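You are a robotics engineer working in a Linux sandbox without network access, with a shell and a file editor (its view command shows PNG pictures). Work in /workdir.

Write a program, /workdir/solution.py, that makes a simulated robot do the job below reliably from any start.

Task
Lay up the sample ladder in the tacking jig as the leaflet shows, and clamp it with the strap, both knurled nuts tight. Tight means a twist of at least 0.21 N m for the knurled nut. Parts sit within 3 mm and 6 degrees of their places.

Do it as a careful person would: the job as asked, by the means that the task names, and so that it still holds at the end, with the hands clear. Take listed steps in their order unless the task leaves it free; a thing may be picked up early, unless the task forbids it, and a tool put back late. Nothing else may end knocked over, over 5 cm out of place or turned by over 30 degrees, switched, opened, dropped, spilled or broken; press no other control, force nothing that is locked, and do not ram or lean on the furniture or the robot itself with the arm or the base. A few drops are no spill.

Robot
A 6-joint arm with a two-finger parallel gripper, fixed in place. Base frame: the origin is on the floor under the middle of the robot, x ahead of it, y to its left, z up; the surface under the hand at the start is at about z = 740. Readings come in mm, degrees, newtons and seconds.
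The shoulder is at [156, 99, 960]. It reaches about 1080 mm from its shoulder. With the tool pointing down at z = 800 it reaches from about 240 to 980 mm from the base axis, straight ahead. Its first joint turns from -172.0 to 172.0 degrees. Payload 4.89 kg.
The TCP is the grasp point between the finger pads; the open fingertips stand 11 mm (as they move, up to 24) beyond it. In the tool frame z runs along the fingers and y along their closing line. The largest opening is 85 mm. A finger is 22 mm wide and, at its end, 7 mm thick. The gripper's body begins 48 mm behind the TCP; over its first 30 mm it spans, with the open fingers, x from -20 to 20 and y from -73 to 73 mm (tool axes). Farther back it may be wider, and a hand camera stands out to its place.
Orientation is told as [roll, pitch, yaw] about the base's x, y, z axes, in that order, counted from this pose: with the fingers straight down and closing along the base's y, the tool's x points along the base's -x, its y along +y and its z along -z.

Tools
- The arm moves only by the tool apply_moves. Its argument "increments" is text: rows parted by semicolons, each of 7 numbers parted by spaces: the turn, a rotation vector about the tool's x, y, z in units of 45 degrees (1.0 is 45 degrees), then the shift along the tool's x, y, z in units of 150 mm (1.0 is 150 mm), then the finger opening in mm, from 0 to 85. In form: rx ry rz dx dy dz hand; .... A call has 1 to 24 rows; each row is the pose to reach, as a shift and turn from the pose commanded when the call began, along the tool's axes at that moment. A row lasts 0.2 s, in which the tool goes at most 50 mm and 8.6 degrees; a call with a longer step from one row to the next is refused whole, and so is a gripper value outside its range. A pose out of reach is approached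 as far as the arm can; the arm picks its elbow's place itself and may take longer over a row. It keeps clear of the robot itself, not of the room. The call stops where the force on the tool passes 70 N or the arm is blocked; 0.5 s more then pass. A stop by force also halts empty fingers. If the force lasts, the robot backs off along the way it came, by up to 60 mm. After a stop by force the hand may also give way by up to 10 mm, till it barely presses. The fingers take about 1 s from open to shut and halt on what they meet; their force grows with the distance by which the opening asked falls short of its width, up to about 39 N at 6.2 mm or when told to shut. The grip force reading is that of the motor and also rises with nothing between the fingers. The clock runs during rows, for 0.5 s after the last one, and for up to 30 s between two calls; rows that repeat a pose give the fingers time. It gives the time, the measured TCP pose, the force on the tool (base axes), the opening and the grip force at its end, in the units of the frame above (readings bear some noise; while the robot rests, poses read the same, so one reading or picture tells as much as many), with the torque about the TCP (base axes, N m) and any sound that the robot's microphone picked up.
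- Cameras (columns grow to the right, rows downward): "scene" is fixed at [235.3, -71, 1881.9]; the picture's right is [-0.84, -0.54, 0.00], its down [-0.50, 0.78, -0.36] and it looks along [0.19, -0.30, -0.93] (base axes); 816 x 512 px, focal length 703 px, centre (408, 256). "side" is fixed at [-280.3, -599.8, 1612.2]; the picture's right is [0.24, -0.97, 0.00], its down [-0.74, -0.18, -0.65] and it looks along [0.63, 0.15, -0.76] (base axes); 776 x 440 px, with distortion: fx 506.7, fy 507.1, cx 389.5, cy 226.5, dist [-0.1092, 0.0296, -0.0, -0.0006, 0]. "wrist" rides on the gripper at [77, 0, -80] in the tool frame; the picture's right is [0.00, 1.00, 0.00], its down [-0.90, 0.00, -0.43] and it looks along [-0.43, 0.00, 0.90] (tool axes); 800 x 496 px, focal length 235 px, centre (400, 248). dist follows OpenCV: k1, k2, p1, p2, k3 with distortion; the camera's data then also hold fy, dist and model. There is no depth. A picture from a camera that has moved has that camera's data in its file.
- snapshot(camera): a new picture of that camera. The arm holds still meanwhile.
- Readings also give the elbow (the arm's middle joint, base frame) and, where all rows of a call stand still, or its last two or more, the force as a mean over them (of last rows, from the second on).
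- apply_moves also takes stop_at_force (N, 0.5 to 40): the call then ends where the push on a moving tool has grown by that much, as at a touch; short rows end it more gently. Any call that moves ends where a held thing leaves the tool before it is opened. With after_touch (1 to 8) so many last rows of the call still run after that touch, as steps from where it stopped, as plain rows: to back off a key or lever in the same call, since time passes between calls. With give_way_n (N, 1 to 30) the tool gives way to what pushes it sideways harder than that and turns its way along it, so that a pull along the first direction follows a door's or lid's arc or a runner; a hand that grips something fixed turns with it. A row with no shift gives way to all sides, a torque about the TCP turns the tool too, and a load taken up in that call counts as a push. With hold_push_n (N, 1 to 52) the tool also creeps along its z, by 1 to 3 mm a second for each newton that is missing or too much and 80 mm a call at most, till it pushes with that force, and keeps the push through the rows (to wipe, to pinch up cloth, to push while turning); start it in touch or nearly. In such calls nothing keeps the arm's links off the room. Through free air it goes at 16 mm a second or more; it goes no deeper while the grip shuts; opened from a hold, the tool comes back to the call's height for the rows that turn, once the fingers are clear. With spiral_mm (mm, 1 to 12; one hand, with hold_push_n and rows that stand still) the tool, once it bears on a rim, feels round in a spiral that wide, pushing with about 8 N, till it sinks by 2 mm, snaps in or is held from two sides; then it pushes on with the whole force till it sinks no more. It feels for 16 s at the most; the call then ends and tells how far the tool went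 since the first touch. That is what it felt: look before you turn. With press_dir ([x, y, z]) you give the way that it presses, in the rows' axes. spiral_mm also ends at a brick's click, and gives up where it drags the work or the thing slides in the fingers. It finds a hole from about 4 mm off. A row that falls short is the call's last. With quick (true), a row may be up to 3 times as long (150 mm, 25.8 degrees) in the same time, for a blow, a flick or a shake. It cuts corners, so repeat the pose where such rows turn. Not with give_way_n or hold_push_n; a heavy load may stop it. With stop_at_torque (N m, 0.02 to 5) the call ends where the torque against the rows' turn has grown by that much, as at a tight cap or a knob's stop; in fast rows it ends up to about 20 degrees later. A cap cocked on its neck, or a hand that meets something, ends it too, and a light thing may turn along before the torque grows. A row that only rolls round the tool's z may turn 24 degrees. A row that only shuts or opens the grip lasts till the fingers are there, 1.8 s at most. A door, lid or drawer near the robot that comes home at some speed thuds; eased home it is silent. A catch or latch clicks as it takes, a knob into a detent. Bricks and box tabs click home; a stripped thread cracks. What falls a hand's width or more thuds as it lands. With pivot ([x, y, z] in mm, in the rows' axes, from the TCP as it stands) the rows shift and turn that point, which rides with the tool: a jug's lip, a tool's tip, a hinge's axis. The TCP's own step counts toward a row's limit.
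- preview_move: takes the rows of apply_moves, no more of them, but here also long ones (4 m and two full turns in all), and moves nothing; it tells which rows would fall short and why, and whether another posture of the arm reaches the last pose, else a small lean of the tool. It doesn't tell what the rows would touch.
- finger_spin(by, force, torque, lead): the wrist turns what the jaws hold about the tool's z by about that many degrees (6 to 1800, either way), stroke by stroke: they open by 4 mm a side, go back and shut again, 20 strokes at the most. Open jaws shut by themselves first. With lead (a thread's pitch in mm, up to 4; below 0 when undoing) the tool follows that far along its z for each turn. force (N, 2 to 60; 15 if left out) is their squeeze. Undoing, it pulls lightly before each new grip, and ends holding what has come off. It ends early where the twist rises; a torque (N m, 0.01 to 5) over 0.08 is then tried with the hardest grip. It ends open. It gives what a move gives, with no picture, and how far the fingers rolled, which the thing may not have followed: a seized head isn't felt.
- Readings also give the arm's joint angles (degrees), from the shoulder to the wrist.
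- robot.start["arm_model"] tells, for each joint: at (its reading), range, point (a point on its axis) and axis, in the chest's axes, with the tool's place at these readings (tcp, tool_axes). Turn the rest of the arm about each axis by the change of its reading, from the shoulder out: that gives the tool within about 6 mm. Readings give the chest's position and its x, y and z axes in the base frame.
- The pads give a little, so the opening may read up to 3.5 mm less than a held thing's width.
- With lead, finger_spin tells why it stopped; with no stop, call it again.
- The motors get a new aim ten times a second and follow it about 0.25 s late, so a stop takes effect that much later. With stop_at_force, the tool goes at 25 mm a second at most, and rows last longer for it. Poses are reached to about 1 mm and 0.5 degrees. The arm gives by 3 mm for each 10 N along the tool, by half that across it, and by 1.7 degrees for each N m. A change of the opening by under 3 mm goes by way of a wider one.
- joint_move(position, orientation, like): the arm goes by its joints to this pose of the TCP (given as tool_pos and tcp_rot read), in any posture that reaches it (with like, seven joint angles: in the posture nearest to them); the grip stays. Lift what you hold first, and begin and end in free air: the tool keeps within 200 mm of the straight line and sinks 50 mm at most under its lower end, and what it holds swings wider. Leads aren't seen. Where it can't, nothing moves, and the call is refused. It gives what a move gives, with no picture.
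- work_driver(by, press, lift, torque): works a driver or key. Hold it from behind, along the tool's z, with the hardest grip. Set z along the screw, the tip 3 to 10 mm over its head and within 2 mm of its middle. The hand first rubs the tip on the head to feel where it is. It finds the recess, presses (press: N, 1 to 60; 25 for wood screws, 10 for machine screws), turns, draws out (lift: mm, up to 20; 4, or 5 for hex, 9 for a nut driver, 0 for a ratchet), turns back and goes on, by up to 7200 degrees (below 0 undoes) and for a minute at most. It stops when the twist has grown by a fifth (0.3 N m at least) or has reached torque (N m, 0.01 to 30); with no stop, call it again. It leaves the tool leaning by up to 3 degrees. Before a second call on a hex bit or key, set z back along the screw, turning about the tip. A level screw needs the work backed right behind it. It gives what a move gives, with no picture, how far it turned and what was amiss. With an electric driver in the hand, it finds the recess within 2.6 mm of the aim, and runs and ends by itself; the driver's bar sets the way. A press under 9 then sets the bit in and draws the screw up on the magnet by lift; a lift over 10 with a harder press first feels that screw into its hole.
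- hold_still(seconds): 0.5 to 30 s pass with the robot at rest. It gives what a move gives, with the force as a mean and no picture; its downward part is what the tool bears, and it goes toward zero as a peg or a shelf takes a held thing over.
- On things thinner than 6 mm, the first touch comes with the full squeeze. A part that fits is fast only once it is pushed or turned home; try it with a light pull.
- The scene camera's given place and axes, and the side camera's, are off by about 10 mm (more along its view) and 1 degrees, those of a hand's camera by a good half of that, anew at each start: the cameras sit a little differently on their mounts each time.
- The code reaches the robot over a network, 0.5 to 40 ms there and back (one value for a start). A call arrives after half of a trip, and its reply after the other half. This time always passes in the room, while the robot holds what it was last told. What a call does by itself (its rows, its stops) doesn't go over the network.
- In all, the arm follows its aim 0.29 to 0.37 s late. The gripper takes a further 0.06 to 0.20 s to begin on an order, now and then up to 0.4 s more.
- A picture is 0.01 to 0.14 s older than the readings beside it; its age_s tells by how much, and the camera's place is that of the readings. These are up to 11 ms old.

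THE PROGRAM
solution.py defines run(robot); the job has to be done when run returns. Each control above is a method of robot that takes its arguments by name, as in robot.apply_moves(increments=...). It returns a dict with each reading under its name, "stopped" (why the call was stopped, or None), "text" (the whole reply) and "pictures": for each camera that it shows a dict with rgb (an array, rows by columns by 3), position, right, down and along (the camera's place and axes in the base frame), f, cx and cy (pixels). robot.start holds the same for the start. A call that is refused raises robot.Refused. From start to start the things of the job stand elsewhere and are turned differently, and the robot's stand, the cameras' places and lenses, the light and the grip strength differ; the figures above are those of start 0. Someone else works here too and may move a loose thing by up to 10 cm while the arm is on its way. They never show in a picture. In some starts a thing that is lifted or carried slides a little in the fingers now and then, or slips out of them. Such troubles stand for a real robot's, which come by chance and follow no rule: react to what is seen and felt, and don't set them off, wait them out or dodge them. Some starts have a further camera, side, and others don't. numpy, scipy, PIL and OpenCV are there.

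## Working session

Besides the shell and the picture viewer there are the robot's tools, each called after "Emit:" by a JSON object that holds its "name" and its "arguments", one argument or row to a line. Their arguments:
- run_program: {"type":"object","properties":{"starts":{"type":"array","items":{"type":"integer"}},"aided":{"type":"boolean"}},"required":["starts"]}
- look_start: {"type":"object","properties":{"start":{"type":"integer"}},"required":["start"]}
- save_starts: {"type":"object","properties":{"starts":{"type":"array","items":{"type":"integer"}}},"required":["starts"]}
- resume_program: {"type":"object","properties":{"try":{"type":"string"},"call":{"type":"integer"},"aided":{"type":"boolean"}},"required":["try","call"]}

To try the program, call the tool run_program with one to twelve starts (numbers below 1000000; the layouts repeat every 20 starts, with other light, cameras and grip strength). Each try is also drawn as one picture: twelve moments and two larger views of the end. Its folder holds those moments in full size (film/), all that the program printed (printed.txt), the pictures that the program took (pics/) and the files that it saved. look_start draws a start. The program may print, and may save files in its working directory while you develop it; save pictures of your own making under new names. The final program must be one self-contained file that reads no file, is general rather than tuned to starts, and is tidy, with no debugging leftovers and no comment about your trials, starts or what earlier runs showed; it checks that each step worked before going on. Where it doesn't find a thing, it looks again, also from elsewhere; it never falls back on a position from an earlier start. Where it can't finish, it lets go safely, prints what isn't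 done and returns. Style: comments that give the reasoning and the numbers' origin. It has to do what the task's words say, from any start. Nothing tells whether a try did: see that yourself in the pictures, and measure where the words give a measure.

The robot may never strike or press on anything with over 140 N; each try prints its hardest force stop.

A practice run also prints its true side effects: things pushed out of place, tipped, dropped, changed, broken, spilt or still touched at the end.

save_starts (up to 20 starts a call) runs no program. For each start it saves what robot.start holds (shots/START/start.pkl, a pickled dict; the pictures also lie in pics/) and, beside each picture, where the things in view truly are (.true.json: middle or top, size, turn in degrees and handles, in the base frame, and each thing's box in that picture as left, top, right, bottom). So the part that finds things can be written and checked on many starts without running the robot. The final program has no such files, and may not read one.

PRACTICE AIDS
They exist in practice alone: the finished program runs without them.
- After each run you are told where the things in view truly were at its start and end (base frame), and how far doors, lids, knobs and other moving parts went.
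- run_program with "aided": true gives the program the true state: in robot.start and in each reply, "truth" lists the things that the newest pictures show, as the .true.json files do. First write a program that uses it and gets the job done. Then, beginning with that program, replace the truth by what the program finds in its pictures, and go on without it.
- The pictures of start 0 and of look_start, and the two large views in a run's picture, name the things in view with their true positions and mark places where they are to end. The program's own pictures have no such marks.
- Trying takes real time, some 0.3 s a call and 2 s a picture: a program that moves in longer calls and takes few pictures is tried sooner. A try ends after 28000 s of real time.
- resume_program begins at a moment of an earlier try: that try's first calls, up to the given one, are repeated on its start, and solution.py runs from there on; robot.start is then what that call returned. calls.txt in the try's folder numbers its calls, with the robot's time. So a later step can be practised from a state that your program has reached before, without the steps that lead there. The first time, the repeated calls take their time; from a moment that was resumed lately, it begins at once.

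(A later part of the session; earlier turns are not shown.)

```bash
cd /workdir && sed -n 1,300p src/g_job.py
```

```text
# -------------------------------------------------------------------- the job

SEARCH_ORDER = (PIN, NUT, STRAP, THICK, THIN, LONG, SHORT, WASHER)  # the plainest to see come first
IN_PLACE = 2.8  # mm; the task allows 3
PITCH = 1.25  # of the studs' M8 thread
# In N m. The task asks for 0.21, and a reading may be 0.06 too high; a weak grip slips at about 0.3.
TORQUE, PROOF = 0.33, 0.27


def lying_on(part, above, others):
    """Those of the others that reach over a part's footprint, at least so far above its middle."""
    core = part.pose(part.kind.core)
    found = []
    for other in others:
        apart = other.pose(other.kind.skin)[:, None] - core
        near = length(apart[..., :2]) < (part.kind.width / 2 if part.kind.is_long else 4)
        if other is not part and (near & (apart[..., 2] > above)).any():
            found.append(other)
    return found


class Lookout:
    """Keeps the map of the bench up to date, and moves the hand safely over it."""

    def __init__(self, robot):
        self.robot, self.arm = robot, Arm(robot)
        self.mount, self.tint = MOUNT, (0, 0)
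        self.ground, self.leaflet = Relief(WOOD + FITTINGS + WALL + [PLATE]), []
        self.parts = []
        self.random = np.random.default_rng(0)

    def scene(self, without=None):
        return Scene(self.ground, self.leaflet, [part for part in self.parts if part is not without])

    def occupant(self, place):
        kind, pose = place
        # Nothing can lie lower than its seat, though a bar with dark flanks may seem to.
        # A nut has its place once it is on the thread; clamp() runs it down.
        slack = (-7, 5 if kind is NUT else 0)
        return next((part for part in self.parts if part.kind is kind and part.offset(pose, slack) < IN_PLACE), None)

    def laid(self):
        return list(filter(None, map(self.occupant, PLACES)))

    def loose(self):
        laid = self.laid()
        return [part for part in self.parts if part not in laid]

    def picture(self):
        view = View(self.robot.snapshot(camera="wrist")["pictures"]["wrist"], self.arm)
        view.bench_tint = self.tint
        return view.place(self.arm.base, self.mount)

    def pictures(self, poses):
        """A picture from each of the tool poses, or from as near to it as is safe."""
        planner, views = Planner(self.arm, self.scene()), []
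        for pose in poses:
            way = planner.way(self.arm.within_reach(pose))
            if self.arm.opening < 85:  # the fingers open only when they are up
                self.arm.go(way.pop(0))
                self.arm.opening = 85
                way += way[-1:] * max(0, 5 - len(way))
            self.arm.move(*way, way[-1])  # the repeated pose lets the arm come to rest
            views.append(self.picture())
        return views

    def find_jig(self):
        """Finds the teal plate, and makes it the work frame."""
        arm = self.arm
        guess = teal_patch(View(self.robot.snapshot(camera="scene")["pictures"]["scene"]), 752)
        spots = [guess[0]] if guess else []
        spots += [(turn(Z * (heading(arm.pose.p) + swing)) @ (600 * X))[:2] for swing in (0, 35, -35, 70, -70)]
        arm.go(arm.aim.at_height(1060))  # 320 mm over the bench clears the leaflet
        for _ in range(12):
            if not spots:
                break
            spot = spots.pop(0)
            arm.go(arm.within_reach(hand(*spot, 1060, heading(spot))))
            patch = teal_patch(self.picture(), 752)
            if patch and np.allclose(patch[1], np.ptp(PLATE, axis=0)[1::-1], rtol=0.13):
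                middle, _, yaw = patch
                yaw += 180 * (abs(wrap(yaw + 90 - heading(middle))) > 90)
                return arm.reframe(flat(*middle, 740, yaw).inverse())
            if patch and length(patch[0] - spot) > 30:
                spots.insert(0, patch[0])
        raise GiveUp("the jig was not found")

    def calibrate(self, views, searches):
        base, self.mount, doubt = calibrate(views, self.arm.base, self.mount, searches)
        self.arm.reframe(base)
        dbg('calibrated', doubt, base.inverse().p, heading(base.R[0]), self.mount.p)
        return doubt

    def get_to_know_bench(self):
        """Calibrates the hand camera on the jig's rings, then finds the leaflet and the parts."""
        self.find_jig()
        self.arm.go(hand(0, 0, 320, 90))
        views = self.pictures([hand(0, 50, 170, 90)])
        self.calibrate(views, (20, 6))
        # Different yaws show the camera's offset across the tool, leans its offset along it.
        for up in (0, 25, -20):
            views += self.pictures([hand(x, y, z + up, yaw, lean) for x, y, z, yaw, lean in (
                (170, 20, 110, 90, 0), (90, 0, 130, 180, 0), (-150, 0, 130, 180, 0), (0, 60, 150, 90, -25),
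                (0, -20, 150, 90, 20), (150, 0, 130, 0, 0), (-90, 0, 130, 0, 0), (-170, 20, 110, 90, 0))])
            if self.calibrate(views, (30, 10, 4, 2)) < 0.4:
                break
        else:
            raise GiveUp("the jig's place could not be measured")
        self.tint = bench_tint(views)
        for view in views:
            view.bench_tint = self.tint
        for scatter in (0, 20, 20):
            views += self.pictures(self.overview(scatter)[:12])
            if leaflet := find_leaflet(views, self.scene(), self.random):
                break
        else:
            raise GiveUp("the leaflet, which the hand has to keep clear of, was not found")
        dbg('leaflet', leaflet.pose.p, heading(leaflet.pose.R[:, 0]))
        self.leaflet = leaflet.pieces
        self.ground = Relief([leaflet.pose(piece) for piece in LEAFLET_STEPS], self.ground)
        self.update(views + self.pictures(self.overview(0)[12:]), BENCH_X, BENCH_Y)

    def overview(self, scatter):
        """Poses that see each spot of the bench from several sides; the first twelve stay clear of its back."""
        spots = [(-270, -10), (-450, -100), (-470, 170), (-270, 150), (-90, 170), (-90, -90), (90, -60), (280, -120),
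                 (450, -40), (340, 40), (90, 160), (270, 170),
                 (480, 180), (520, 370), (340, 340), (-440, 340)]
        return [hand(*(spot + self.random.uniform(-scatter, scatter, 2)), 160, 90) for spot in spots]

    def missing(self, kind):
        return sum(k is kind for k, _ in PLACES) - sum(part.kind is kind for part in self.parts)

    def confirm(self, part, views):
        """Measures a part anew. If the pictures show that it isn't there, it is struck off the map."""
        pose, agreement = measure(part, views, self.scene(part))
        dbg('confirm', part.kind.name, part.pose.p, pose.p, turn_vector(pose.R @ part.pose.R.T), agreement)
        if agreement is None:
            return False
        if agreement > 0.5:
            part.pose = pose
        else:
            self.parts.remove(part)
        return agreement > 0.5

    def update(self, views, x_range, y_range):
        """Brings the map of a patch of the bench into line with these pictures."""
        def in_patch(pose):
            return x_range[0] < pose.p[0] < x_range[1] and y_range[0] < pose.p[1] < y_range[1]

        hints = [place for place in PLACES if not self.occupant(place)]
        for part in sorted(self.parts, key=lambda part: -part.pose.p[2]):
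            # What bears a laid part is mostly hidden, and can't have moved without it.
            laid = self.laid()
            if in_patch(part.pose) and not (part in laid and lying_on(part, 3, laid[laid.index(part):])):
                pose, agreement = fit(part, views, self.scene(part), (4, 2.5), np.eye(6)[:3] * 0.15)
                dbg('  check', part.kind.name, part.pose.p, pose.p, agreement)
                enough = 0.35 if part in laid else 0.5  # an empty place in the jig agrees by 0.2 at most
                if agreement is not None and (agreement < enough or part.offset(pose) > 2):
                    dbg('gone', part.kind.name, part.pose.p, pose.p, agreement)
                    self.parts.remove(part)
                    hints.append((part.kind, part.pose))
        for _ in range(2):  # a part that lies on another is only believed once that is known
            count = len(self.parts)
            for kind in filter(self.missing, SEARCH_ORDER):
                found = search(kind, self.missing(kind), views, self.scene(), x_range, y_range, self.random,
                               [pose for k, pose in hints if k is kind and in_patch(pose)])
                self.parts += found
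                dbg('found', kind.name, [part.pose.p for part in found], 'missing', self.missing(kind))
            if len(self.parts) == count:
                break

    def inspect_jig(self):
        spots = (-230, -20), (-210, 90), (-120, 0), (0, 90), (120, 0), (210, 90), (230, -20)
        self.update(self.pictures([hand(x, y, 135, 90) for x, y in spots]), (-240, 240), (-125, 125))

    def look_round(self, spot, reach):
        """Looks at what lies within reach mm of a spot, from five sides."""
        first = self.random.uniform(0, 360)
        poses = [hand(*(spot + turn(Z * (first + 72 * i)) @ X * 0.4 * reach + 50 * Y)[:2], 135, 90) for i in range(5)]
        ranges = (np.clip([c - reach, c + reach], *limits) for c, limits in zip(spot, (BENCH_X, BENCH_Y)))
        self.update(self.pictures(poses), *ranges)

    def look_at(self, place):
        """Looks closely whether a part that is not on the map is at its place after all."""
        part = Part(*place)
        views = self.close_views(part, heading(part.pose.R[:, 0]) if part.kind.is_long else 90)
        part.pose, agreement = measure(part, views, self.scene())
        dbg('look_at', part.kind.name, part.pose.p, agreement)
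        if (agreement or 0) > 0.55:
            self.parts.append(part)
        return part in self.parts

    def look_everywhere(self):
        self.update(self.pictures(self.overview(35)), BENCH_X, BENCH_Y)

    def close_views(self, part, yaw):
        """Pictures from both sides of a part; of a long one, from over each end."""
        ahead, side = turn(Z * yaw).T[:2]
        if part.kind.half > 100:
            ends = [part.pose(part.kind.spine(s * part.kind.half).p) for s in (-1, 1)]
            ends.sort(key=lambda end: length(end - self.arm.pose.p))
            spots = [ends[0] - 50 * side, ends[0] + 50 * side, ends[1] + 50 * side, ends[1] - 50 * side]
            spots = [spot + 65 * ahead for spot in spots]
        else:
            spots = [part.pose.p + 45 * ahead + s * 55 * side for s in (-1, 1)]
            spots.sort(key=lambda spot: length(spot - self.arm.pose.p))
        return self.pictures([hand(*spot + 65 * Z, yaw) for spot in spots])


class Job(Lookout):
    def __init__(self, robot):
        super().__init__(robot)
        self.held = None  # the part in the hand
        self.hold = None  # the tool's pose in its frame
        self.tight = False

    # ---- picking up

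    def reach_down(self, part, goal, opening):
        """Brings the fingers down to a part. A last picture from just over it shows whether it still lies there."""
        arm, scene = self.arm, self.scene(part)
        planner = Planner(arm, self.scene())
        arm.opening = opening
        way = planner.way(goal.shifted(30 * Z))
        arm.go(*way, *way[-1:] * max(1, 7 - len(way)))
        pose, agreement = fit(part, [self.picture()], scene, (6, 4, 2.5), np.diag([2, 2, 0.05, 0.05, 0.05, 1.0]))
        dbg('last look', pose.p - part.pose.p, agreement)
        if agreement is not None and (agreement < 0.4 or length(pose.p - part.pose.p) > 3):
            raise Setback("it has moved")
        arm.settle(way[-1])
        near = goal.shifted(Z * (part.pose(part.kind.skin)[:, 2].max() - goal(Z * 24)[2] + 6))
        # A washer is so thin that the fingertips feel for the surface beside it.
        on_flat = part.kind is WASHER and planner.relief.gaps(goal(corners([0], (-15, 15), [24]))).min() < 2.5
        met = (near.p[2] < arm.aim.p[2] - 15 and arm.touch(near, 10, step=12)
               or arm.touch(goal.shifted(-3 * Z * on_flat), 3 if on_flat else 7, step=2 if on_flat else 5))
        if met and arm.pose.p[2] > goal.p[2] + 2:
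            part.snags.append(goal)
            raise Setback("the fingers came down on something")
        if met:
            arm.go(arm.aim.shifted(0.5 * Z))

    def pick(self, part, plan):
        arm, goal = self.arm, part.pose * plan.grasp.hold
        self.reach_down(part, goal, plan.opening)
        expected = arm.moment + np.cross(part.pose.p - goal.p, -Z) * WEIGHTS.get(part.kind, 0) / 1000
        arm.fingers(0)
        dbg('gripped', arm.width, (goal.inverse() * arm.pose).p, turn_vector(goal.R.T @ arm.pose.R))
        if not -4 < arm.width - plan.grasp.width < 3.5:
            part.snags.append(goal)
            raise Setback("the fingers did not close on it")
        # The pads centre and square the part; only the misses along them remain.
        miss = goal.inverse() * arm.pose
        caught = arm.touch(arm.aim.shifted(12 * Z), 18, step=5)
        dbg('balance', caught, length((arm.moment - expected)[:2]))
        if caught or length((arm.moment - expected)[:2]) > 0.17:  # N m; readings scatter by up to 0.11
            arm.touch(goal, 7, step=5)
            part.snags.append(goal)
            raise Setback("it is caught, or does not balance")
        self.held, self.hold = part, plan.grasp.hold * Pose(miss.p * [1, 0, 1], turn(turn_vector(miss.R) * Y))
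        self.parts.remove(part)

    def slide(self, part):
        """Drags or pushes a part that can't be lifted where it lies away from what hems it in."""
        plan = Planner(self.arm, self.scene(part)).slide(part)
        if not plan:
            raise Setback("there is no room to grip it")
        tool, opening, shift = plan
        dbg('slide', part.kind.name, part.pose.p, tool.p, yaw_of(tool), opening, shift)
        self.reach_down(part, tool, opening)
        self.arm.fingers(0)
        if self.arm.touch(self.arm.aim.shifted(shift), 15, step=5):
            part.snags.append(tool)
        self.arm.fingers(opening)
        self.free_hand()
        part.pose = part.pose.shifted(shift)
        self.look_round(part.pose.p, 170 + part.kind.half)

    def in_hand(self):
        self.held.pose = self.arm.pose * self.hold.inverse()
        return self.held

    def carry(self, target):
        """Takes the held part to over the target: low and slowly, so that it falls softly if it slips."""
        way = Planner(self.arm, self.scene()).way(target * self.hold, self.hold.local(self.held.kind.skin))
        self.arm.go(*way, step=24)
        self.arm.settle(way[-1])

    def check_hold(self):
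        """Measures how far a small part has slid down between the pads, and swung about the closing line."""
        view, part, scene = self.picture(), self.in_hand(), self.scene()
        along, closing, _ = self.arm.pose.R.T
        freedom = np.array([[*3 * Z, 0, 0, 0], [*0.2 * along, 0, 0, 0], [*0.3 * closing, 0, 0, 0],
                            [0, 0, 0, *closing * (1 if part.kind is PIN else 0.1)]])
        best = None, 0.45
        for slide in range(0, 17, 4):
            pose, agreement = fit(Part(part.kind, part.pose.shifted(-slide * Z)), [view], scene, freedom=freedom)
            if (agreement or 0) > best[1] + 0.05:
                best = pose, agreement
```

```bash
cd /workdir && sed -n 300,560p src/g_job.py
```

```text
                best = pose, agreement
            dbg('  in hand', slide, (pose.p - part.pose.p) @ self.arm.pose.R, turn_vector(pose.R @ part.pose.R.T) @ self.arm.pose.R, agreement)
        if best[0] and part.offset(best[0]) > 2.5:  # less than that is within the picture's error
            self.hold = best[0].inverse() * self.arm.pose

    # ---- putting down

    def lower(self, target, force, shift=(0, 0, 0)):
        """Lowers the held part onto the target till it touches; returns how high over it that was."""
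        arm, goal = self.arm, (target * self.hold).shifted(shift)
        arm.settle(goal.at_height(arm.aim.p[2]))
        dbg('over', arm.pose.p - goal.p, turn_vector(arm.pose.R @ goal.R.T))
        arm.touch(goal.shifted(-4 * Z), force, step=2.5)
        dbg('lowered', self.in_hand().pose.p - target.p, arm.reply['ft_force'], arm.reply['moment'], arm.width)
        return self.in_hand().pose.p[2] - target.p[2]

    def plug_in(self, target):
        """Puts the held pin into its bush, or the washer or nut onto its stud."""
        arm, kind = self.arm, self.held.kind
        # A nut is home on the thread's start, a washer where the fingertips meet the strap.
        # A miss leaves a pin or a washer 11 mm high. With a nut it doesn't show, so that is always felt for.
        home = {PIN: 4.5, WASHER: 7, NUT: 10}[kind]
        for spiral in (4, 6):
            self.check_hold()
            if self.lower(target, 3) < home and kind is not NUT:
                return
            arm.press_down(8, spiral)
            dbg('spiral', self.in_hand().pose.p - target.p, arm.reply['stopped'])
            if self.in_hand().pose.p[2] - target.p[2] < home and arm.width > 3:
                return
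            arm.go(arm.aim.shifted(16 * Z), step=5)
        raise Setback("it did not go into its place")

    def lay_in(self, target):
        """Lays the held bar between its stops, or the strap over its studs.

        If it touches early it has caught on something, or has slid in the fingers. It is
        tried a little to either side and left where it went deepest; pictures then tell.
        """
        heights, start = {}, self.arm.aim.p[2]
        for shift in (0, 2, -2):
            heights[shift] = self.lower(target, 2.5, shift * target.R[:, 0])
            if heights[shift] < max(3.5, heights[0] - 4):
                return
            self.arm.go(self.arm.aim.at_height(start), step=8)
        self.lower(target, 2.5, min(heights, key=lambda shift: heights[shift] + abs(shift)) * target.R[:, 0])

    def let_go(self, opening):
        part = self.in_hand()
        self.arm.fingers(opening)
        self.held = None
        self.parts.append(part)
        self.arm.go(self.arm.aim.shifted(-self.arm.aim.R[:, 2] * 22), step=11)

    def put_aside(self, target, opening):
        self.carry(target)
        self.lower(target, 2.5)
        self.let_go(opening)

    def plan_aside(self, part, place, planner):
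        """A plan to lay the part on a free spot; its cost includes taking it on from there toward its place."""
        kind = part.kind
        level, on_end, upside_down = (turn(-Y * degrees) for degrees in (0, 90, 180))
        # The ways to lay it, the best first. The hand can turn a nut by a quarter at a time, so
        # one that can't be stood up at once is laid where it can be given the next of these turns.
        on_rim = [turn(Z * yaw) @ on_end for yaw in range(0, 360, 45)]
        stances = {PIN: [(on_end, []), (level, [])], NUT: [(level, []), (on_end, [level]), (upside_down, on_rim)]}
        for stance, turns in stances.get(kind, [(level, [])]):
            tried, plans = [], []
            for pose, cost in planner.resting_places(part, stance):
                if any(Part(kind, pose).offset(other) < 40 and angle(pose.R @ kind.axis, other.R @ kind.axis) < 80
                       for other in tried):
                    continue
                tried.append(pose)
                goals = [(Pose([*pose.p[:2], -min(kind.skin @ R[2])], R), 0) for R in turns] or [(place, 0)]
                plan = planner.transfer(part, [(pose, cost)], makeshift=True)
                onward = plan and place and planner.transfer(Part(kind, pose), goals, makeshift=bool(turns))
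                if onward or plan and not place:
                    plan.cost += onward.cost if onward else 0
                    plans.append(plan)
                if len(tried) > 20 or len(plans) > 3:
                    break
            if plans:
                return min(plans, key=lambda plan: plan.cost)
        return None

    def plan_for(self, part, place):
        """(plan, whether it ends at the place); without a place, the part is only to be moved aside."""
        planner = Planner(self.arm, self.scene(part))
        # A nut that leans on something would go on askew, so it is first stood on the bench.
        askew = part.kind is NUT and abs(planner.relief.gaps(part.pose(circle(6, -10)))).max() > 1.5
        plan = place and not askew and planner.transfer(part, [(place, 0)])
        direct = True
        if not plan or plan.cost > 7:
            aside = self.plan_aside(part, place, planner)
            if aside and not (plan and plan.cost < aside.cost + 2):
                plan, direct = aside, False
        plan and dbg('plan', part.kind.name, part.pose.p, direct, plan.cost, plan.grasp.family, plan.opening, plan.release, plan.target.p,
            [(round(yaw_of(P * plan.grasp.hold)), round(angle((P * plan.grasp.hold).R[:, 2], -Z))) for P in (part.pose, plan.target)])
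        return plan, direct

    def move_part(self, part, place):
        """Looks at a part closely, takes it to the place or aside, and looks how it lies there."""
        plan, _ = self.plan_for(part, place)
        if not self.confirm(part, self.close_views(part, yaw_of(part.pose * plan.grasp.hold) if plan else 90)):
            raise Setback("it is not where it was")
        if part not in self.loose():
            return
        plan, direct = self.plan_for(part, place)
        if not plan:
            return self.slide(part)
        self.pick(part, plan)
        if direct:
            self.carry(plan.target)
            (self.lay_in if part.kind.is_long else self.plug_in)(plan.target)
            if part.kind is NUT:  # two turns put it safely on the thread, still well above the washer
                self.arm.spin(by=720, lead=PITCH, torque=TORQUE)
            self.let_go(plan.release)
            part.pose = plan.target.at_height(part.pose.p[2]) if part.kind is NUT else plan.target
        else:
            self.put_aside(plan.target, plan.release)
        if not self.confirm(part, self.close_views(part, yaw_of(plan.target * plan.grasp.hold))):
            raise Setback("it did not stay where it was put")

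    def free_hand(self):
        """Lays a held part on the nearest free spot, or else lowers it where it is, and lifts the hand clear."""
        arm = self.arm
        if self.held and abs(arm.width - self.held.kind.width) < 4:  # else it is lost, or twisted in the fingers
            part, planner = self.in_hand(), Planner(arm, self.scene())
            with contextlib.suppress(Setback):
                arm.go(arm.aim.shifted(10 * Z), step=5)
                for pose, _ in planner.resting_places(part, part.pose.R):
                    if planner.room((pose * self.hold).shifted(3 * Z), part.kind.width, Planner.ROOMS[:1]):
                        self.put_aside(pose, arm.width + 10)
                        break
        if self.held and arm.width > 3:
            arm.move(arm.aim.at_height(10), step=4, stop_at_force=3)
        if arm.opening == 0 and arm.width > 3:
            arm.fingers(arm.width + 8)
        self.held = None
        arm.move(arm.within_reach(arm.aim.at_height(max(arm.aim.p[2], 115))), step=15)

    def next_part(self, place):
        """The part to be moved so that a place gets filled, and whether it goes there rather than aside."""
        kind, pose = place
        loose = self.loose()
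        movable = [part for part in loose if part.failures < 3]
        in_the_way = lying_on(Part(kind, pose), -9, movable)
        if kind not in (PIN, THICK, THIN):  # whatever has strayed into the jig would be caged from here on
            in_the_way += [part for part in movable if (abs(part.pose.p) < PLATE.max(0))[:2].all()]
        part = min(in_the_way or [part for part in loose if part.kind is kind],
                   key=lambda part: length(part.pose.p - pose.p) + 1000 * part.failures)
        while on_top := [other for other in lying_on(part, 3, movable) if other.pose.p[2] > part.pose.p[2] - 3]:
            movable = [other for other in movable if other is not part]
            part = on_top[0]
        return part, part.kind is kind and all(other is part for other in in_the_way)

    def fill(self, place):
        """Takes a step toward getting a part into one place, coping with what goes wrong on the way."""
        kind, pose = place
        if self.missing(kind) and self.look_at(place):
            return
        if not any(part.kind is kind for part in self.loose()):
            return self.look_everywhere()
        part, goes_there = self.next_part(place)
        try:
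            self.move_part(part, pose if goes_there else None)
        except Setback as trouble:
            print(f"Setback with a {part.kind.name}: {trouble}")
            part.failures += 1
            if self.held:
                self.in_hand()
            self.free_hand()
            self.look_round(part.pose.p, 170 + part.kind.half)

    def lay_up(self, places):
        """Always works on the first place, in the leaflet's order, that is not filled."""
        attempts = collections.Counter()
        while empty := [place for place in places if not self.occupant(place)]:
            attempts[empty[0]] += 1
            if attempts[empty[0]] > 14:
                raise GiveUp(f"no {empty[0][0].name} could be brought to its place")
            dbg('==== place', PLACES.index(empty[0]), empty[0][0].name, 'attempt', attempts[empty[0]], 't', self.arm.reply['time_s'])
            self.fill(empty[0])

    def run_down(self, place):
        """Turns the nut at this place farther down; true if it is now tight on its washer."""
        arm, nut, seat = self.arm, self.occupant(place), place[1]
        arm.opening = 44
        over = hand(*seat.p[:2], 115, 90)
        arm.go(*Planner(arm, self.scene()).way(over), over)
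        nut.pose, agreement = fit(Part(NUT, seat.at_height(nut.pose.p[2])), [self.picture()], self.scene(nut),
                                  (8, 4, 2.5), np.eye(6)[2:3] * 3)
        gap = nut.pose.p[2] - seat.p[2]
        dbg('nut', seat.p[0], gap, agreement)
        if (agreement or 0) < 0.4:
            raise Setback("the nut is not on its stud")
        grip = over.at_height(nut.pose.p[2] + fingertip(NUT.width) - 5)
        arm.settle(over)
        if arm.touch(grip, 10, step=5):
            raise Setback("the fingers came down on something")
        arm.spin(by=int(max(180, (gap - 0.8) / PITCH * 360)), lead=PITCH, torque=TORQUE, force=30)
        nut.pose = seat.shifted(Z * max(0, gap + arm.pose.p[2] - grip.p[2]))
        tight = gap < 2 and arm.withstands(PROOF)
        arm.go(arm.aim.at_height(115), step=15)
        return tight

    def clamp(self):
        """Runs both nuts down by turns, as one alone would lever the strap's other end up."""
        proofs = dict.fromkeys(PLACES[:-3:-1], 0)
        for place in itertools.islice(itertools.cycle(proofs), 30):
            self.lay_up(PLACES)
            try:
                proofs[place] += self.run_down(place)
            except Setback as trouble:
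                print(f"Setback with a {NUT.name}: {trouble}")
                proofs[place] = 0
                self.free_hand()
                self.look_round(place[1].p, 180)
            if min(proofs.values()) >= 2:  # so each was tried again once the other was tight
                self.tight = True
                return

    def work(self):
        self.get_to_know_bench()
        self.lay_up(PLACES[:-5])
        self.inspect_jig()  # before the strap covers it all
        self.clamp()
        self.inspect_jig()

    def report(self):
        undone = [f"a {place[0].name} is not in its place" for place in PLACES if not self.occupant(place)]
        undone += ["the nuts are not tight"] * (not self.tight)
        print("Not done: " + "; ".join(dict.fromkeys(undone)) if undone else "The ladder is laid up and clamped.")


def run(robot):
    job = Job(robot)
    try:
        job.work()
    except (GiveUp, Setback) as trouble:
        print(f"Stopped: {trouble}")
        with contextlib.suppress(Setback):
            job.free_hand()
    job.report()
```

```bash
cd /workdir && grep -E '====|gone|look_at|PRINT' runs/023_start40/log.txt | cut -c1-170; for r in runs/023_*; do grep balance $r/log.txt | awk '{printf "%s ", $4}'; echo; done
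```

```text
56 ==== place 0 stop pin attempt 1 t 68.2
79 ==== place 1 stop pin attempt 1 t 132.5
104 ==== place 2 stop pin attempt 1 t 171.2
129 ==== place 3 stop pin attempt 1 t 209.2
151 ==== place 4 thick curved bar attempt 1 t 238.4
185 ==== place 5 thin curved bar attempt 1 t 283.8
217 ==== place 6 short cross bar attempt 1 t 329.1
241 ==== place 7 short cross bar attempt 1 t 365.5
266 ==== place 7 short cross bar attempt 2 t 403.1
294 ==== place 8 short cross bar attempt 1 t 438.9
318 ==== place 9 short cross bar attempt 1 t 476.3
341 ==== place 9 short cross bar attempt 2 t 508.8
368 ==== place 9 short cross bar attempt 3 t 544.4
398 ==== place 10 short cross bar attempt 1 t 584.6
429 ==== place 11 short cross bar attempt 1 t 630.8
452 ==== place 11 short cross bar attempt 2 t 665.4
483 ==== place 11 short cross bar attempt 3 t 706.8
513 ==== place 11 short cross bar attempt 4 t 747.1
537 ==== place 11 short cross bar attempt 5 t 773.6
568 ==== place 11 short cross bar attempt 6 t 814.8
598 ==== place 12 long end bar attempt 1 t 855.0
622 ==== place 13 long end bar attempt 1 t 893.0
662 ==== place 14 strap attempt 1 t 950.2
693 ==== place 15 washer attempt 1 t 992.3
719 ==== place 16 washer attempt 1 t 1036.5
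744 ==== place 17 knurled nut attempt 1 t 1069.3
769 ==== place 18 knurled nut attempt 1 t 1157.8
882 PRINT The ladder is laid up and clamped.
0.03 0.06 0.03 0.04 0.04 0.06 0.02 0.03 0.0 0.02 0.04 0.04 0.09 0.03 0.03 0.03 0.05 0.03 0.05 0.03 0.03 0.0 0.04 0.04 0.07 0.04 0.01 
0.01 0.11 0.01 0.04 0.06 0.05 0.02 0.06 0.03 0.04 0.03 0.05 0.04 0.11 0.05 0.04 0.08 0.06 0.04 0.04 
0.05 0.01 0.06 0.06 0.06 0.06 0.06 0.06 0.05 0.03 0.05 0.06 0.02 0.02 0.02 0.04 0.03 0.02 0.02 0.07 
0.04 0.02 0.05 0.02 0.04 0.02 0.02 0.02 0.03 0.05 0.01 0.05 0.04 0.02 0.02 0.04 0.07 0.02 0.04 
```

```bash
cd /workdir && awk '$1>=217 && $1<=600' runs/023_start40/log.txt | grep -E '====|confirm|plan|lowered|last look' | cut -c1-210
```

```text
217 confirm thin curved bar [  0. -36.  32.] [  1.8 -36.7  30.2] [-9.6 -0.   0. ] 0.81
217 ==== place 6 short cross bar attempt 1 t 329.1
217 plan short cross bar [347.1  60.2  24.6] True 0.7 ((0, 0, 0, 0), 0, 15.5) 20 20 [-108.9    8.1   42. ] [(180, 0), (96, 0)]
222 confirm short cross bar [347.1  60.2  24.6] [347.2  60.2  24.1] [0. 0. 0.] 0.97
222 plan short cross bar [347.2  60.2  24.1] True 0.7 ((0, 0, 0, 0), 0, 15.5) 20 20 [-108.9    8.1   42. ] [(180, 0), (96, 0)]
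224 last look [ 0.   0.2 -0. ] 0.95
234 lowered [-0.1 -1.   0.1] [-0.6, -0.3, 0.2] [-0.02, 0.01, 0.02] 7.5
241 confirm short cross bar [-108.9    8.1   42. ] [-109.1    8.    40.9] [-0. -0.  0.] 0.87
241 ==== place 7 short cross bar attempt 1 t 365.5
241 plan short cross bar [349.8 -33.3  24.8] True 0.7 ((0, 0, 0, 0), 0, 15.5) 20 20 [-65.4  11.9  42. ] [(0, 0), (94, 0)]
245 confirm short cross bar [349.8 -33.3  24.8] [350.  -32.9  23.8] [ 0.   0.  -0.3] 0.95
245 plan short cross bar [350.  -32.9  23.8] True 0.7 ((0, 0, 180, 0), 0, 15.5) 20 20 [-65.4  11.9  42. ] [(180, 0), (94, 0)]
248 last look [-0.   0.1 -0. ] 0.97
259 lowered [-0.  -1.1  0. ] [0.0, -0.6, 0.5] [0.01, 0.01, -0.04] 7.2
266 confirm short cross bar [-65.4  11.9  42. ] [-65.1  15.8  43.4] [ 2.1  0.1 -0.5] 0.72
266 ==== place 7 short cross bar attempt 2 t 403.1
266 plan short cross bar [-65.1  15.8  43.4] True 0.21 ((0, 0, 180, 0), 0, 15.5) 26 20 [-65.4  11.9  42. ] [(93, 2), (94, 0)]
270 confirm short cross bar [-65.1  15.8  43.4] [-65.1  15.9  42. ] [-0.3 -0.  -0.1] 0.73
270 plan short cross bar [-65.1  15.9  42. ] True 0.18 ((0, 0, 180, 0), 0, 15.5) 26 20 [-65.4  11.9  42. ] [(93, 2), (94, 0)]
272 last look [-0.8 -0.  -0. ] 0.69
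281 lowered [ 0.3 -1.2  6.4] [0.5, 0.2, -0.4] [0.01, 0.01, 0.04] 7.4
284 lowered [ 0.  -2.5  5.6] [-1.3, -0.1, -0.8] [0.03, -0.02, 0.02] 7.4
287 lowered [0.5 2.9 2.8] [-0.1, 0.5, 0.0] [-0.01, -0.03, 0.02] 7.4
294 confirm short cross bar [-65.4  11.9  42. ] [-64.9  11.9  41.5] [-0.  -0.  -0.2] 0.77
294 ==== place 8 short cross bar attempt 1 t 438.9
294 plan short cross bar [353.   29.1  24.4] True 0.7 ((0, 0, 0, 0), 0, 15.5) 20 20 [-21.8  13.8  42. ] [(0, 0), (91, 0)]
298 confirm short cross bar [353.   29.1  24.4] [352.8  29.3  23.9] [ 0.   0.  -0.1] 0.97
298 plan short cross bar [352.8  29.3  23.9] True 0.7 ((0, 0, 180, 0), 0, 15.5) 20 20 [-21.8  13.8  42. ] [(180, 0), (91, 0)]
301 last look [ 0.2 -0.1 -0. ] 0.97
311 lowered [-1.   0.3 -0.3] [-0.5, -0.6, 0.5] [-0.05, -0.06, -0.01] 7.0
318 confirm short cross bar [-21.8  13.8  42. ] [-22.7  13.7  41. ] [-0.  -0.   0.2] 0.77
318 ==== place 9 short cross bar attempt 1 t 476.3
318 plan short cross bar [347.1 -63.9  24.6] True 0.7 ((0, 0, 180, 0), 0, 15.5) 20 20 [21.8 13.8 42. ] [(180, 0), (89, 0)]
322 confirm short cross bar [347.1 -63.9  24.6] [347.1 -63.8  23.9] [0. 0. 0.] 0.96
322 plan short cross bar [347.1 -63.8  23.9] True 0.7 ((0, 0, 180, 0), 0, 15.5) 20 20 [21.8 13.8 42. ] [(180, 0), (89, 0)]
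324 last look [-0.   0.1 -0. ] 0.93
334 lowered [-0.3  1.   3.1] [0.0, -0.4, 0.3] [-0.01, -0.04, -0.02] 7.3
341 confirm short cross bar [21.8 13.8 42. ] [22.6 17.7 42.8] [ 2.  -0.1 -0.5] 0.75
341 ==== place 9 short cross bar attempt 2 t 508.8
341 plan short cross bar [22.6 17.7 42.8] True 0.2 ((0, 0, 180, 0), 0, 15.5) 26 20 [21.8 13.8 42. ] [(88, 2), (89, 0)]
345 confirm short cross bar [22.6 17.7 42.8] [22.2 17.7 42.8] [-0.3  0.   0.1] 0.75
345 plan short cross bar [22.2 17.7 42.8] True 0.17 ((0, 0, 180, 0), 0, 15.5) 26 20 [21.8 13.8 42. ] [(88, 2), (89, 0)]
347 last look [-0.7  0.   0. ] 0.62
355 lowered [ 0.6 -0.6  7.8] [0.8, 0.3, -0.4] [0.02, 0.0, 0.01] 7.7
358 lowered [-0.1 -2.5  5.3] [0.1, 0.1, -0.6] [0.0, 0.0, 0.03] 7.7
361 lowered [0.4 1.5 3.6] [-0.2, -0.3, 0.2] [-0.03, -0.01, -0.03] 7.7
368 confirm short cross bar [21.8 13.8 42. ] [22.9 17.7 43. ] [ 2.3 -0.1 -0.6] 0.75
368 ==== place 9 short cross bar attempt 3 t 544.4
368 plan short cross bar [22.9 17.7 43. ] True 0.23 ((0, 0, 180, 0), 0, 15.5) 26 20 [21.8 13.8 42. ] [(88, 2), (89, 0)]
372 confirm short cross bar [22.9 17.7 43. ] [23.  17.7 43.2] [-0.2  0.  -0.2] 0.74
372 plan short cross bar [23.  17.7 43.2] True 0.21 ((0, 0, 180, 0), 0, 15.5) 26 20 [21.8 13.8 42. ] [(88, 2), (89, 0)]
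374 last look [-0.4 -0.7 -0. ] 0.75
382 lowered [-0.3 -0.8  6.8] [-0.2, -0.2, -0.4] [0.0, 0.01, -0.02] 7.5
385 lowered [-0.4 -2.6  5.2] [-1.8, -0.8, -0.5] [0.04, 0.0, -0.02] 7.5
388 lowered [-0.1  2.   4.2] [-0.6, 0.3, 0.7] [0.03, -0.03, 0.01] 7.5
391 lowered [0.1 1.5 4.8] [1.3, -1.7, 0.8] [0.05, -0.01, 0.0] 7.5
398 confirm short cross bar [21.8 13.8 42. ] [22.3 13.7 42.3] [-0.  -0.  -0.3] 0.78
398 ==== place 10 short cross bar attempt 1 t 584.6
398 plan short cross bar [ 352.4 -126.1   25. ] True 0.7 ((0, 0, 0, 0), 0, 15.5) 20 20 [65.4 11.9 42. ] [(180, 0), (86, 0)]
402 confirm short cross bar [ 352.4 -126.1   25. ] [ 352.9 -125.8   24.1] [0. 0. 0.] 0.91
402 plan short cross bar [ 352.9 -125.8   24.1] True 0.7 ((0, 0, 0, 0), 0, 15.5) 20 20 [65.4 11.9 42. ] [(180, 0), (86, 0)]
404 last look [-0.1  0.2 -0. ] 0.9
413 lowered [ 0.8 -0.3  3.7] [-0.3, 0.3, -1.4] [-0.02, 0.01, 0.01] 7.6
416 lowered [1.  1.2 4. ] [0.2, -0.5, 0.5] [-0.01, 0.01, -0.02] 7.6
419 lowered [ 0.8 -1.2  7.3] [0.2, -0.2, -0.4] [0.01, 0.0, -0.03] 7.6
422 lowered [ 0.4 -0.   0.1] [0.4, -0.3, 0.0] [-0.01, -0.04, -0.01] 7.6
429 confirm short cross bar [65.4 11.9 42. ] [65.8 11.8 41.3] [-0.   0.   0.4] 0.84
429 ==== place 11 short cross bar attempt 1 t 630.8
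429 plan short cross bar [ 350.1 -157.1   24. ] True 0.3 ((0, 0, 0, 0), 0, 15.5) 26 20 [108.9   8.1  42. ] [(0, 0), (84, 0)]
433 confirm short cross bar [ 350.1 -157.1   24. ] [ 349.8 -156.8   23.7] [ 0.   0.  -0.1] 0.98
433 plan short cross bar [ 349.8 -156.8   23.7] True 0.3 ((0, 0, 180, 0), 0, 15.5) 26 20 [108.9   8.1  42. ] [(180, 0), (84, 0)]
436 last look [-0.   0.1 -0. ] 0.96
445 lowered [-0.6  0.7 -0.1] [0.1, -0.7, 0.4] [0.03, 0.0, -0.01] 6.8
452 confirm short cross bar [108.9   8.1  42. ] [109.6  11.9  43.3] [ 2.1 -0.2 -0.5] 0.81
452 ==== place 11 short cross bar attempt 2 t 665.4
452 plan short cross bar [109.6  11.9  43.3] True 0.21 ((0, 0, 180, 0), 0, 15.5) 26 20 [108.9   8.1  42. ] [(83, 2), (84, 0)]
456 confirm short cross bar [109.6  11.9  43.3] [109.5  12.   43.3] [ 0.2 -0.   0.1] 0.83
456 plan short cross bar [109.5  12.   43.3] True 0.23 ((0, 0, 180, 0), 0, 15.5) 26 20 [108.9   8.1  42. ] [(83, 2), (84, 0)]
458 last look [-0.5 -1.9 -0. ] 0.65
467 lowered [ 0.  -1.2  6.4] [-0.2, 0.5, -0.6] [-0.04, -0.03, -0.02] 7.7
470 lowered [-0.2 -1.4  6.3] [0.2, 0.5, -1.0] [0.0, 0.01, 0.03] 7.7
473 lowered [-0.2  2.8  4.1] [-0.6, -0.5, -0.3] [-0.01, 0.0, 0.01] 7.3
476 lowered [0.3 2.  4.1] [0.1, 0.6, 0.3] [-0.03, -0.05, -0.02] 7.3
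483 confirm short cross bar [108.9   8.1  42. ] [110.3  11.9  43.2] [ 1.7 -0.2 -0.4] 0.75
483 ==== place 11 short cross bar attempt 3 t 706.8
483 plan short cross bar [110.3  11.9  43.2] True 0.17 ((0, 0, 180, 0), 0, 15.5) 26 20 [108.9   8.1  42. ] [(83, 2), (84, 0)]
487 confirm short cross bar [110.3  11.9  43.2] [110.3  11.9  43. ] [ 0.1 -0.  -0. ] 0.77
487 plan short cross bar [110.3  11.9  43. ] True 0.19 ((0, 0, 180, 0), 0, 15.5) 26 20 [108.9   8.1  42. ] [(83, 2), (84, 0)]
489 last look [-0.7  0.1  0. ] 0.67
497 lowered [-0.2  1.5  5.8] [-0.5, 0.8, 0.4] [-0.02, -0.01, -0.02] 7.5
500 lowered [-1.4 -1.4  7.6] [-0.6, 0.2, -1.2] [0.0, 0.0, -0.01] 7.5
503 lowered [-0.5  2.6  3.9] [-0.9, 0.2, 0.0] [-0.06, -0.04, 0.01] 7.5
506 lowered [-0.7  0.4  4.8] [0.3, 0.9, 0.1] [-0.02, -0.03, -0.02] 7.5
513 confirm short cross bar [108.9   8.1  42. ] [108.2   4.4  46. ] [-3.5  0.4 -0.1] 0.81
513 ==== place 11 short cross bar attempt 4 t 747.1
513 plan short cross bar [108.2   4.4  46. ] True 0.35 ((0, 0, 180, 0), 0, 15.5) 26 20 [108.9   8.1  42. ] [(84, 4), (84, 0)]
517 confirm short cross bar [108.2   4.4  46. ] [108.5   3.8  46.4] [ 1.9 -0.2 -0.5] 0.81
517 plan short cross bar [108.5   3.8  46.4] True 0.16 ((0, 0, 180, 0), 0, 15.5) 26 20 [108.9   8.1  42. ] [(83, 2), (84, 0)]
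519 last look [-0.7  0.1  0. ] 0.69
530 lowered [ 0.7 -0.5  1.7] [-0.4, 0.6, 0.2] [-0.01, 0.0, -0.05] 7.9
537 confirm short cross bar [108.9   8.1  42. ] [110.7  11.8  42.8] [ 1.6 -0.2 -0.6] 0.77
537 ==== place 11 short cross bar attempt 5 t 773.6
537 plan short cross bar [110.7  11.8  42.8] True 0.16 ((0, 0, 180, 0), 0, 15.5) 26 20 [108.9   8.1  42. ] [(83, 2), (84, 0)]
541 confirm short cross bar [110.7  11.8  42.8] [110.5  11.9  43.3] [ 0.5 -0.1 -0.1] 0.78
541 plan short cross bar [110.5  11.9  43.3] True 0.21 ((0, 0, 180, 0), 0, 15.5) 26 20 [108.9   8.1  42. ] [(83, 2), (84, 0)]
543 last look [-0.4  0.   0. ] 0.64
552 lowered [-0.3 -0.   7.2] [0.9, -0.3, -1.0] [-0.03, 0.02, 0.02] 7.5
555 lowered [-1.3 -1.9  5.8] [0.1, 0.0, -0.5] [0.02, -0.03, 0.01] 7.5
558 lowered [-0.9  3.1  3.7] [-0.1, 0.0, 0.3] [-0.04, -0.02, 0.0] 7.5
561 lowered [-1.   2.9  3.7] [0.3, 0.1, -0.3] [-0.07, 0.0, -0.01] 7.5
568 confirm short cross bar [108.9   8.1  42. ] [109.7  12.   43. ] [ 2.3 -0.3 -0.2] 0.8
568 ==== place 11 short cross bar attempt 6 t 814.8
568 plan short cross bar [109.7  12.   43. ] True 0.23 ((0, 0, 180, 0), 0, 15.5) 26 20 [108.9   8.1  42. ] [(84, 2), (84, 0)]
572 confirm short cross bar [109.7  12.   43. ] [109.5  12.   43.2] [-0.4  0.  -0.1] 0.78
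572 plan short cross bar [109.5  12.   43.2] True 0.19 ((0, 0, 180, 0), 0, 15.5) 26 20 [108.9   8.1  42. ] [(84, 2), (84, 0)]
574 last look [-0.4  0.   0. ] 0.74
582 lowered [ 0.5 -0.8  7. ] [-0.6, -0.5, -1.5] [0.01, -0.02, -0.05] 7.3
585 lowered [ 0.1 -2.6  7. ] [-0.1, -0.3, -0.5] [0.0, 0.03, -0.02] 7.3
588 lowered [0.9 2.1 4.1] [1.1, 0.3, 0.4] [-0.06, -0.05, 0.03] 7.3
591 lowered [0.7 1.9 4.3] [-0.4, -1.4, 0.4] [-0.03, -0.02, 0.04] 7.3
598 confirm short cross bar [108.9   8.1  42. ] [109.7   8.   41.2] [-0.  -0.  -0.1] 0.8
598 ==== place 12 long end bar attempt 1 t 855.0
598 plan long end bar [349.9  -2.1  24.7] True 0.3 ((0, 0, 180, 0), 0, 15.5) 26 20 [-152.1    2.4   42. ] [(0, 0), (99, 0)]
```

```bash
cd /workdir && cat t32.py rr.py ev.py mkx.py ed.py t34.py
```

```text
from rr import *
import time,re
S.dbg=lambda *a:print('   ',*[round(float(x),2) if isinstance(x,(float,np.floating)) else x for x in a])
def mk(run):
    V,R,arm=loadrun(run)
    l=[l for l in open(f'runs/{run}/log.txt') if ' leaflet ' in l][0]
    lf=S.Part(S.LEAFLET,S.flat(*[float(x) for x in re.sub(r'[\[\]]',' ',l).split()[2:]]))
    j=S.Job(arm.robot); j.arm=arm; j.leaflet=lf.pieces; j.ground=S.Relief([lf.pose(p) for p in S.LEAFLET_STEPS],j.ground)
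    return j,V,R
if __name__=='__main__':
  j,V,R=mk('017_start10')
  for yaw in (-45,45,135,225,None):
    j.parts=[S.Part(k,P) for k,P in S.PLACES[:-1]]
    nut=S.Part(S.NUT,S.Pose([268.9,230.2,14],S.turn(S.Z*yaw)@S.turn(S.Y*90)) if yaw else S.Pose([268.9,230.2,5.75],S.turn(S.Y*180))); j.parts.append(nut); print(yaw)
    for i in range(4):
        t=time.time(); plan,d=j.plan_for(nut,S.PLACES[-1][1]); print('      ',round(time.time()-t,1), plan and plan.target.R[:,2])
        if d or not plan: break
        nut.pose=plan.target
"""Replay helpers for whole runs: views placed with the run's own calibration."""
from off import *
def loadrun(run):
    views,R,arm=raw_views(run); cf=f'/workdir/runs/{run}/cal.pkl'
    b,m,tint=pickle.load(open(cf,'rb')) if os.path.exists(cf) else (None,None,None)
    if b is None:
        tj=true_jig(R); k=[i for i,v in enumerate(views) if v.n<=22][-9:]
        vs=[views[i] for i in k]
        b,m,g=S.calibrate(vs,tj,S.MOUNT,(14,4,2)); tint=S.bench_tint(vs)
        b,m=[(x.p,x.R) for x in (b,m)]
        pickle.dump((b,m,tint),open(cf,'wb'))
    b,m=S.Pose(*b),S.Pose(*m)
    for v in views: v.place(b,m); v.bench_tint=tint
    arm.reframe(b)
    return {v.n:v for v in views},R,arm
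def tj_of(arm):
    g=arm.base.inverse().p[:2]; F=S.turn(S.Z*-135)[:2,:2]; k=np.round((g-[484.4,-370.9])@F/50)
    return S.flat(*(np.array([484.4,-370.9])+F@k*50),740,-135).inverse()
def truth(R,n,arm,name=''):
    tj=tj_of(arm)
    return [(t['name'],tj(t['centre']),S.wrap(t['yaw']+135),t['tilt']) for t in R[n][2].get('truth',[]) if name in t['name']]
def calls(R,arm,a,b):
    for n in range(a,min(b+1,len(R))):
        name,kw,r=R[n]
        if 'tool_pos' not in r: print(n,name,r.get('refused','')); continue
        arm.reply=r; P=arm.pose
        o={k:v for k,v in kw.items() if k not in('increments','press_dir')}
        rows=kw['increments'].split(';') if 'increments' in kw else []
        print(n,name[:6],len(rows),o or '',round(r['time_s']),P.p,round(S.yaw_of(P)),S.lean_of(P)[:2],'w',r['grip_width'],'F',r['ft_force'],(r['stopped'] or '')[:90])
def crop(v,p,half=(100,70),Z=2):
    c=np.round(v.project(np.asarray(p,float))).astype(int); o=c-half
    return cv2.warpAffine(v.rgb,np.array([[Z,0,-Z*o[0]],[0,Z,-Z*o[1]]],float),(int(2*half[0]*Z),int(2*half[1]*Z)),flags=cv2.INTER_CUBIC)
"""Final errors of aided runs from the truth in their last pictures."""
from rr import *
import re
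KEY={'stop pin':S.PIN,'thick':S.THICK,'thin':S.THIN,'short':S.SHORT,'long':S.LONG,'strap':S.STRAP,'washer':S.WASHER,'nut':S.NUT}
def jig(run):
    l=[l for l in open(f'runs/{run}/log.txt') if 'calibrated' in l][-1]
    g=np.array([float(x) for x in re.findall(r'\[([^\]]*)\]',l)[0].split()])[:2]
    F=S.turn(S.Z*-135)[:2,:2]; k=np.round((g-[484.4,-370.9])@F/50); o=np.array([484.4,-370.9])+F@k*50
    return S.flat(*o,740,-135).inverse(),(g-o)@F
def errors(tj,things):
    out={}
    for name,c in things:
        k=[v for a,v in KEY.items() if a in name]
        if not k: continue
        k=k[0]; mid=(k.skin.min(0)+k.skin.max(0))/2; p=tj(c)
        i,P=min([(i,P) for i,(kk,P) in enumerate(S.PLACES) if kk is k],key=lambda e:S.length(e[1](mid)-p))
        e=(p-P(mid))@(P.R if k.is_long else np.eye(3))
        if i not in out or S.length(e)<S.length(out[i]): out[i]=e
    return dict(sorted(out.items()))
if __name__=='__main__':
  for run in sys.argv[1:]:
    R=recs(run); tj,d=jig(run)
    T=[(t['name'],t['centre']) for _,_,r in R[-12:] for t in r.get('truth',[])]
    E=errors(tj,T)
    print(run,'cal',d,'along',' '.join('%d:%.1f'%(i,e[0]) for i,e in E.items() if 4<=i<=14),'| max across %.1f z %.1f all %.1f'%(max(abs(e[1]) for e in E.values()),max(abs(e[2]) for e in E.values()),max(S.length(e) for e in E.values())), open(f'runs/{run}/log.txt').readlines()[-1].strip())
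"""Builds a dev solution.py for resume_program: python3 mkx.py RUN script.py  (script defines exp(job))."""
import sys,re
from rr import *
run,script=sys.argv[1:3]
if not os.path.exists(f'runs/{run}/cal.pkl'): loadrun(run)
b,m,tint=pickle.load(open(f'runs/{run}/cal.pkl','rb')); R=recs(run)
l=[l for l in open(f'runs/{run}/log.txt') if ' leaflet ' in l][0]
lf=[float(x) for x in re.sub(r'[\[\]]',' ',l).split()[2:]]
model=json.loads(json.dumps(R[0][2]['arm_model'],default=lambda a:a.tolist()))
src=''.join(open(f).read() for f in sorted(glob.glob('src/[a-z]_*.py')))
src+='\n'+open(script).read()+f'''
def run(robot):
    robot.start = dict(robot.start, arm_model={model})
    job = Job(robot)
    job.arm.reframe(Pose({b[0].tolist()}, {b[1].tolist()})); job.mount = Pose({m[0].tolist()}, {m[1].tolist()}); job.tint = {tint}
    leaflet = Part(LEAFLET, flat(*{lf})); job.leaflet = leaflet.pieces
    job.ground = Relief([leaflet.pose(piece) for piece in LEAFLET_STEPS], job.ground)
    np.set_printoptions(suppress=True, precision=1)
    exp(job)
'''+open('src/dev_wrap.py').read()
open('solution.py','w').write(src)
def rep(f,*pairs):
    p='/workdir/src/'+f; s=open(p).read()
    for a,b in zip(pairs[::2],pairs[1::2]):
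        assert s.count(a)==1,(f,s.count(a),a)
        s=s.replace(a,b)
    open(p,'w').write(s)
def between(f,a,b,new):
    """Replaces from the start of a up to the start of b."""
    p='/workdir/src/'+f; s=open(p).read()
    assert s.count(a)==1,(f,s.count(a),a)
    i=s.index(a); j=s.index(b,i+1) if b else len(s)
    open(p,'w').write(s[:i]+new+s[j:])
from t32 import *

def draw(v,part,sc,Z=2):
    c=cv2.resize(v.rgb,None,fx=Z,fy=Z,interpolation=cv2.INTER_CUBIC)
    pts,nr=S.visible_outline(v,part,sc)
    if len(pts):
        px=v.project(pts); m,d=S.find_edges(v,part.kind.colour,px,nr,2.5)
        for q,mm,dd,n in zip(px,m,d,nr): cv2.circle(c,tuple(np.int32((q+.5)*Z)),1,(0,255,0) if dd>.3 and abs(mm)<1.5 else (0,0,255) if dd>.3 else (255,255,0),-1)
    s=cv2.cvtColor(cv2.resize(np.uint8(v.shows('steel')*255),None,fx=Z,fy=Z),cv2.COLOR_GRAY2RGB)
    return c,s
if __name__=='__main__':
    j,V,R=mk('020_start40')
    j.parts=[S.Part(k,P) for k,P in S.PLACES[:6]]
    ns=[n for n in V if n<=256][-4:]
    a,b=draw(V[ns[1]],j.parts[5],j.scene(j.parts[5]))
    cv2.imwrite('/tmp/a.png',np.vstack([a[:520],b[:520]])[...,::-1]); print(V[ns[0]].bench_tint)
```

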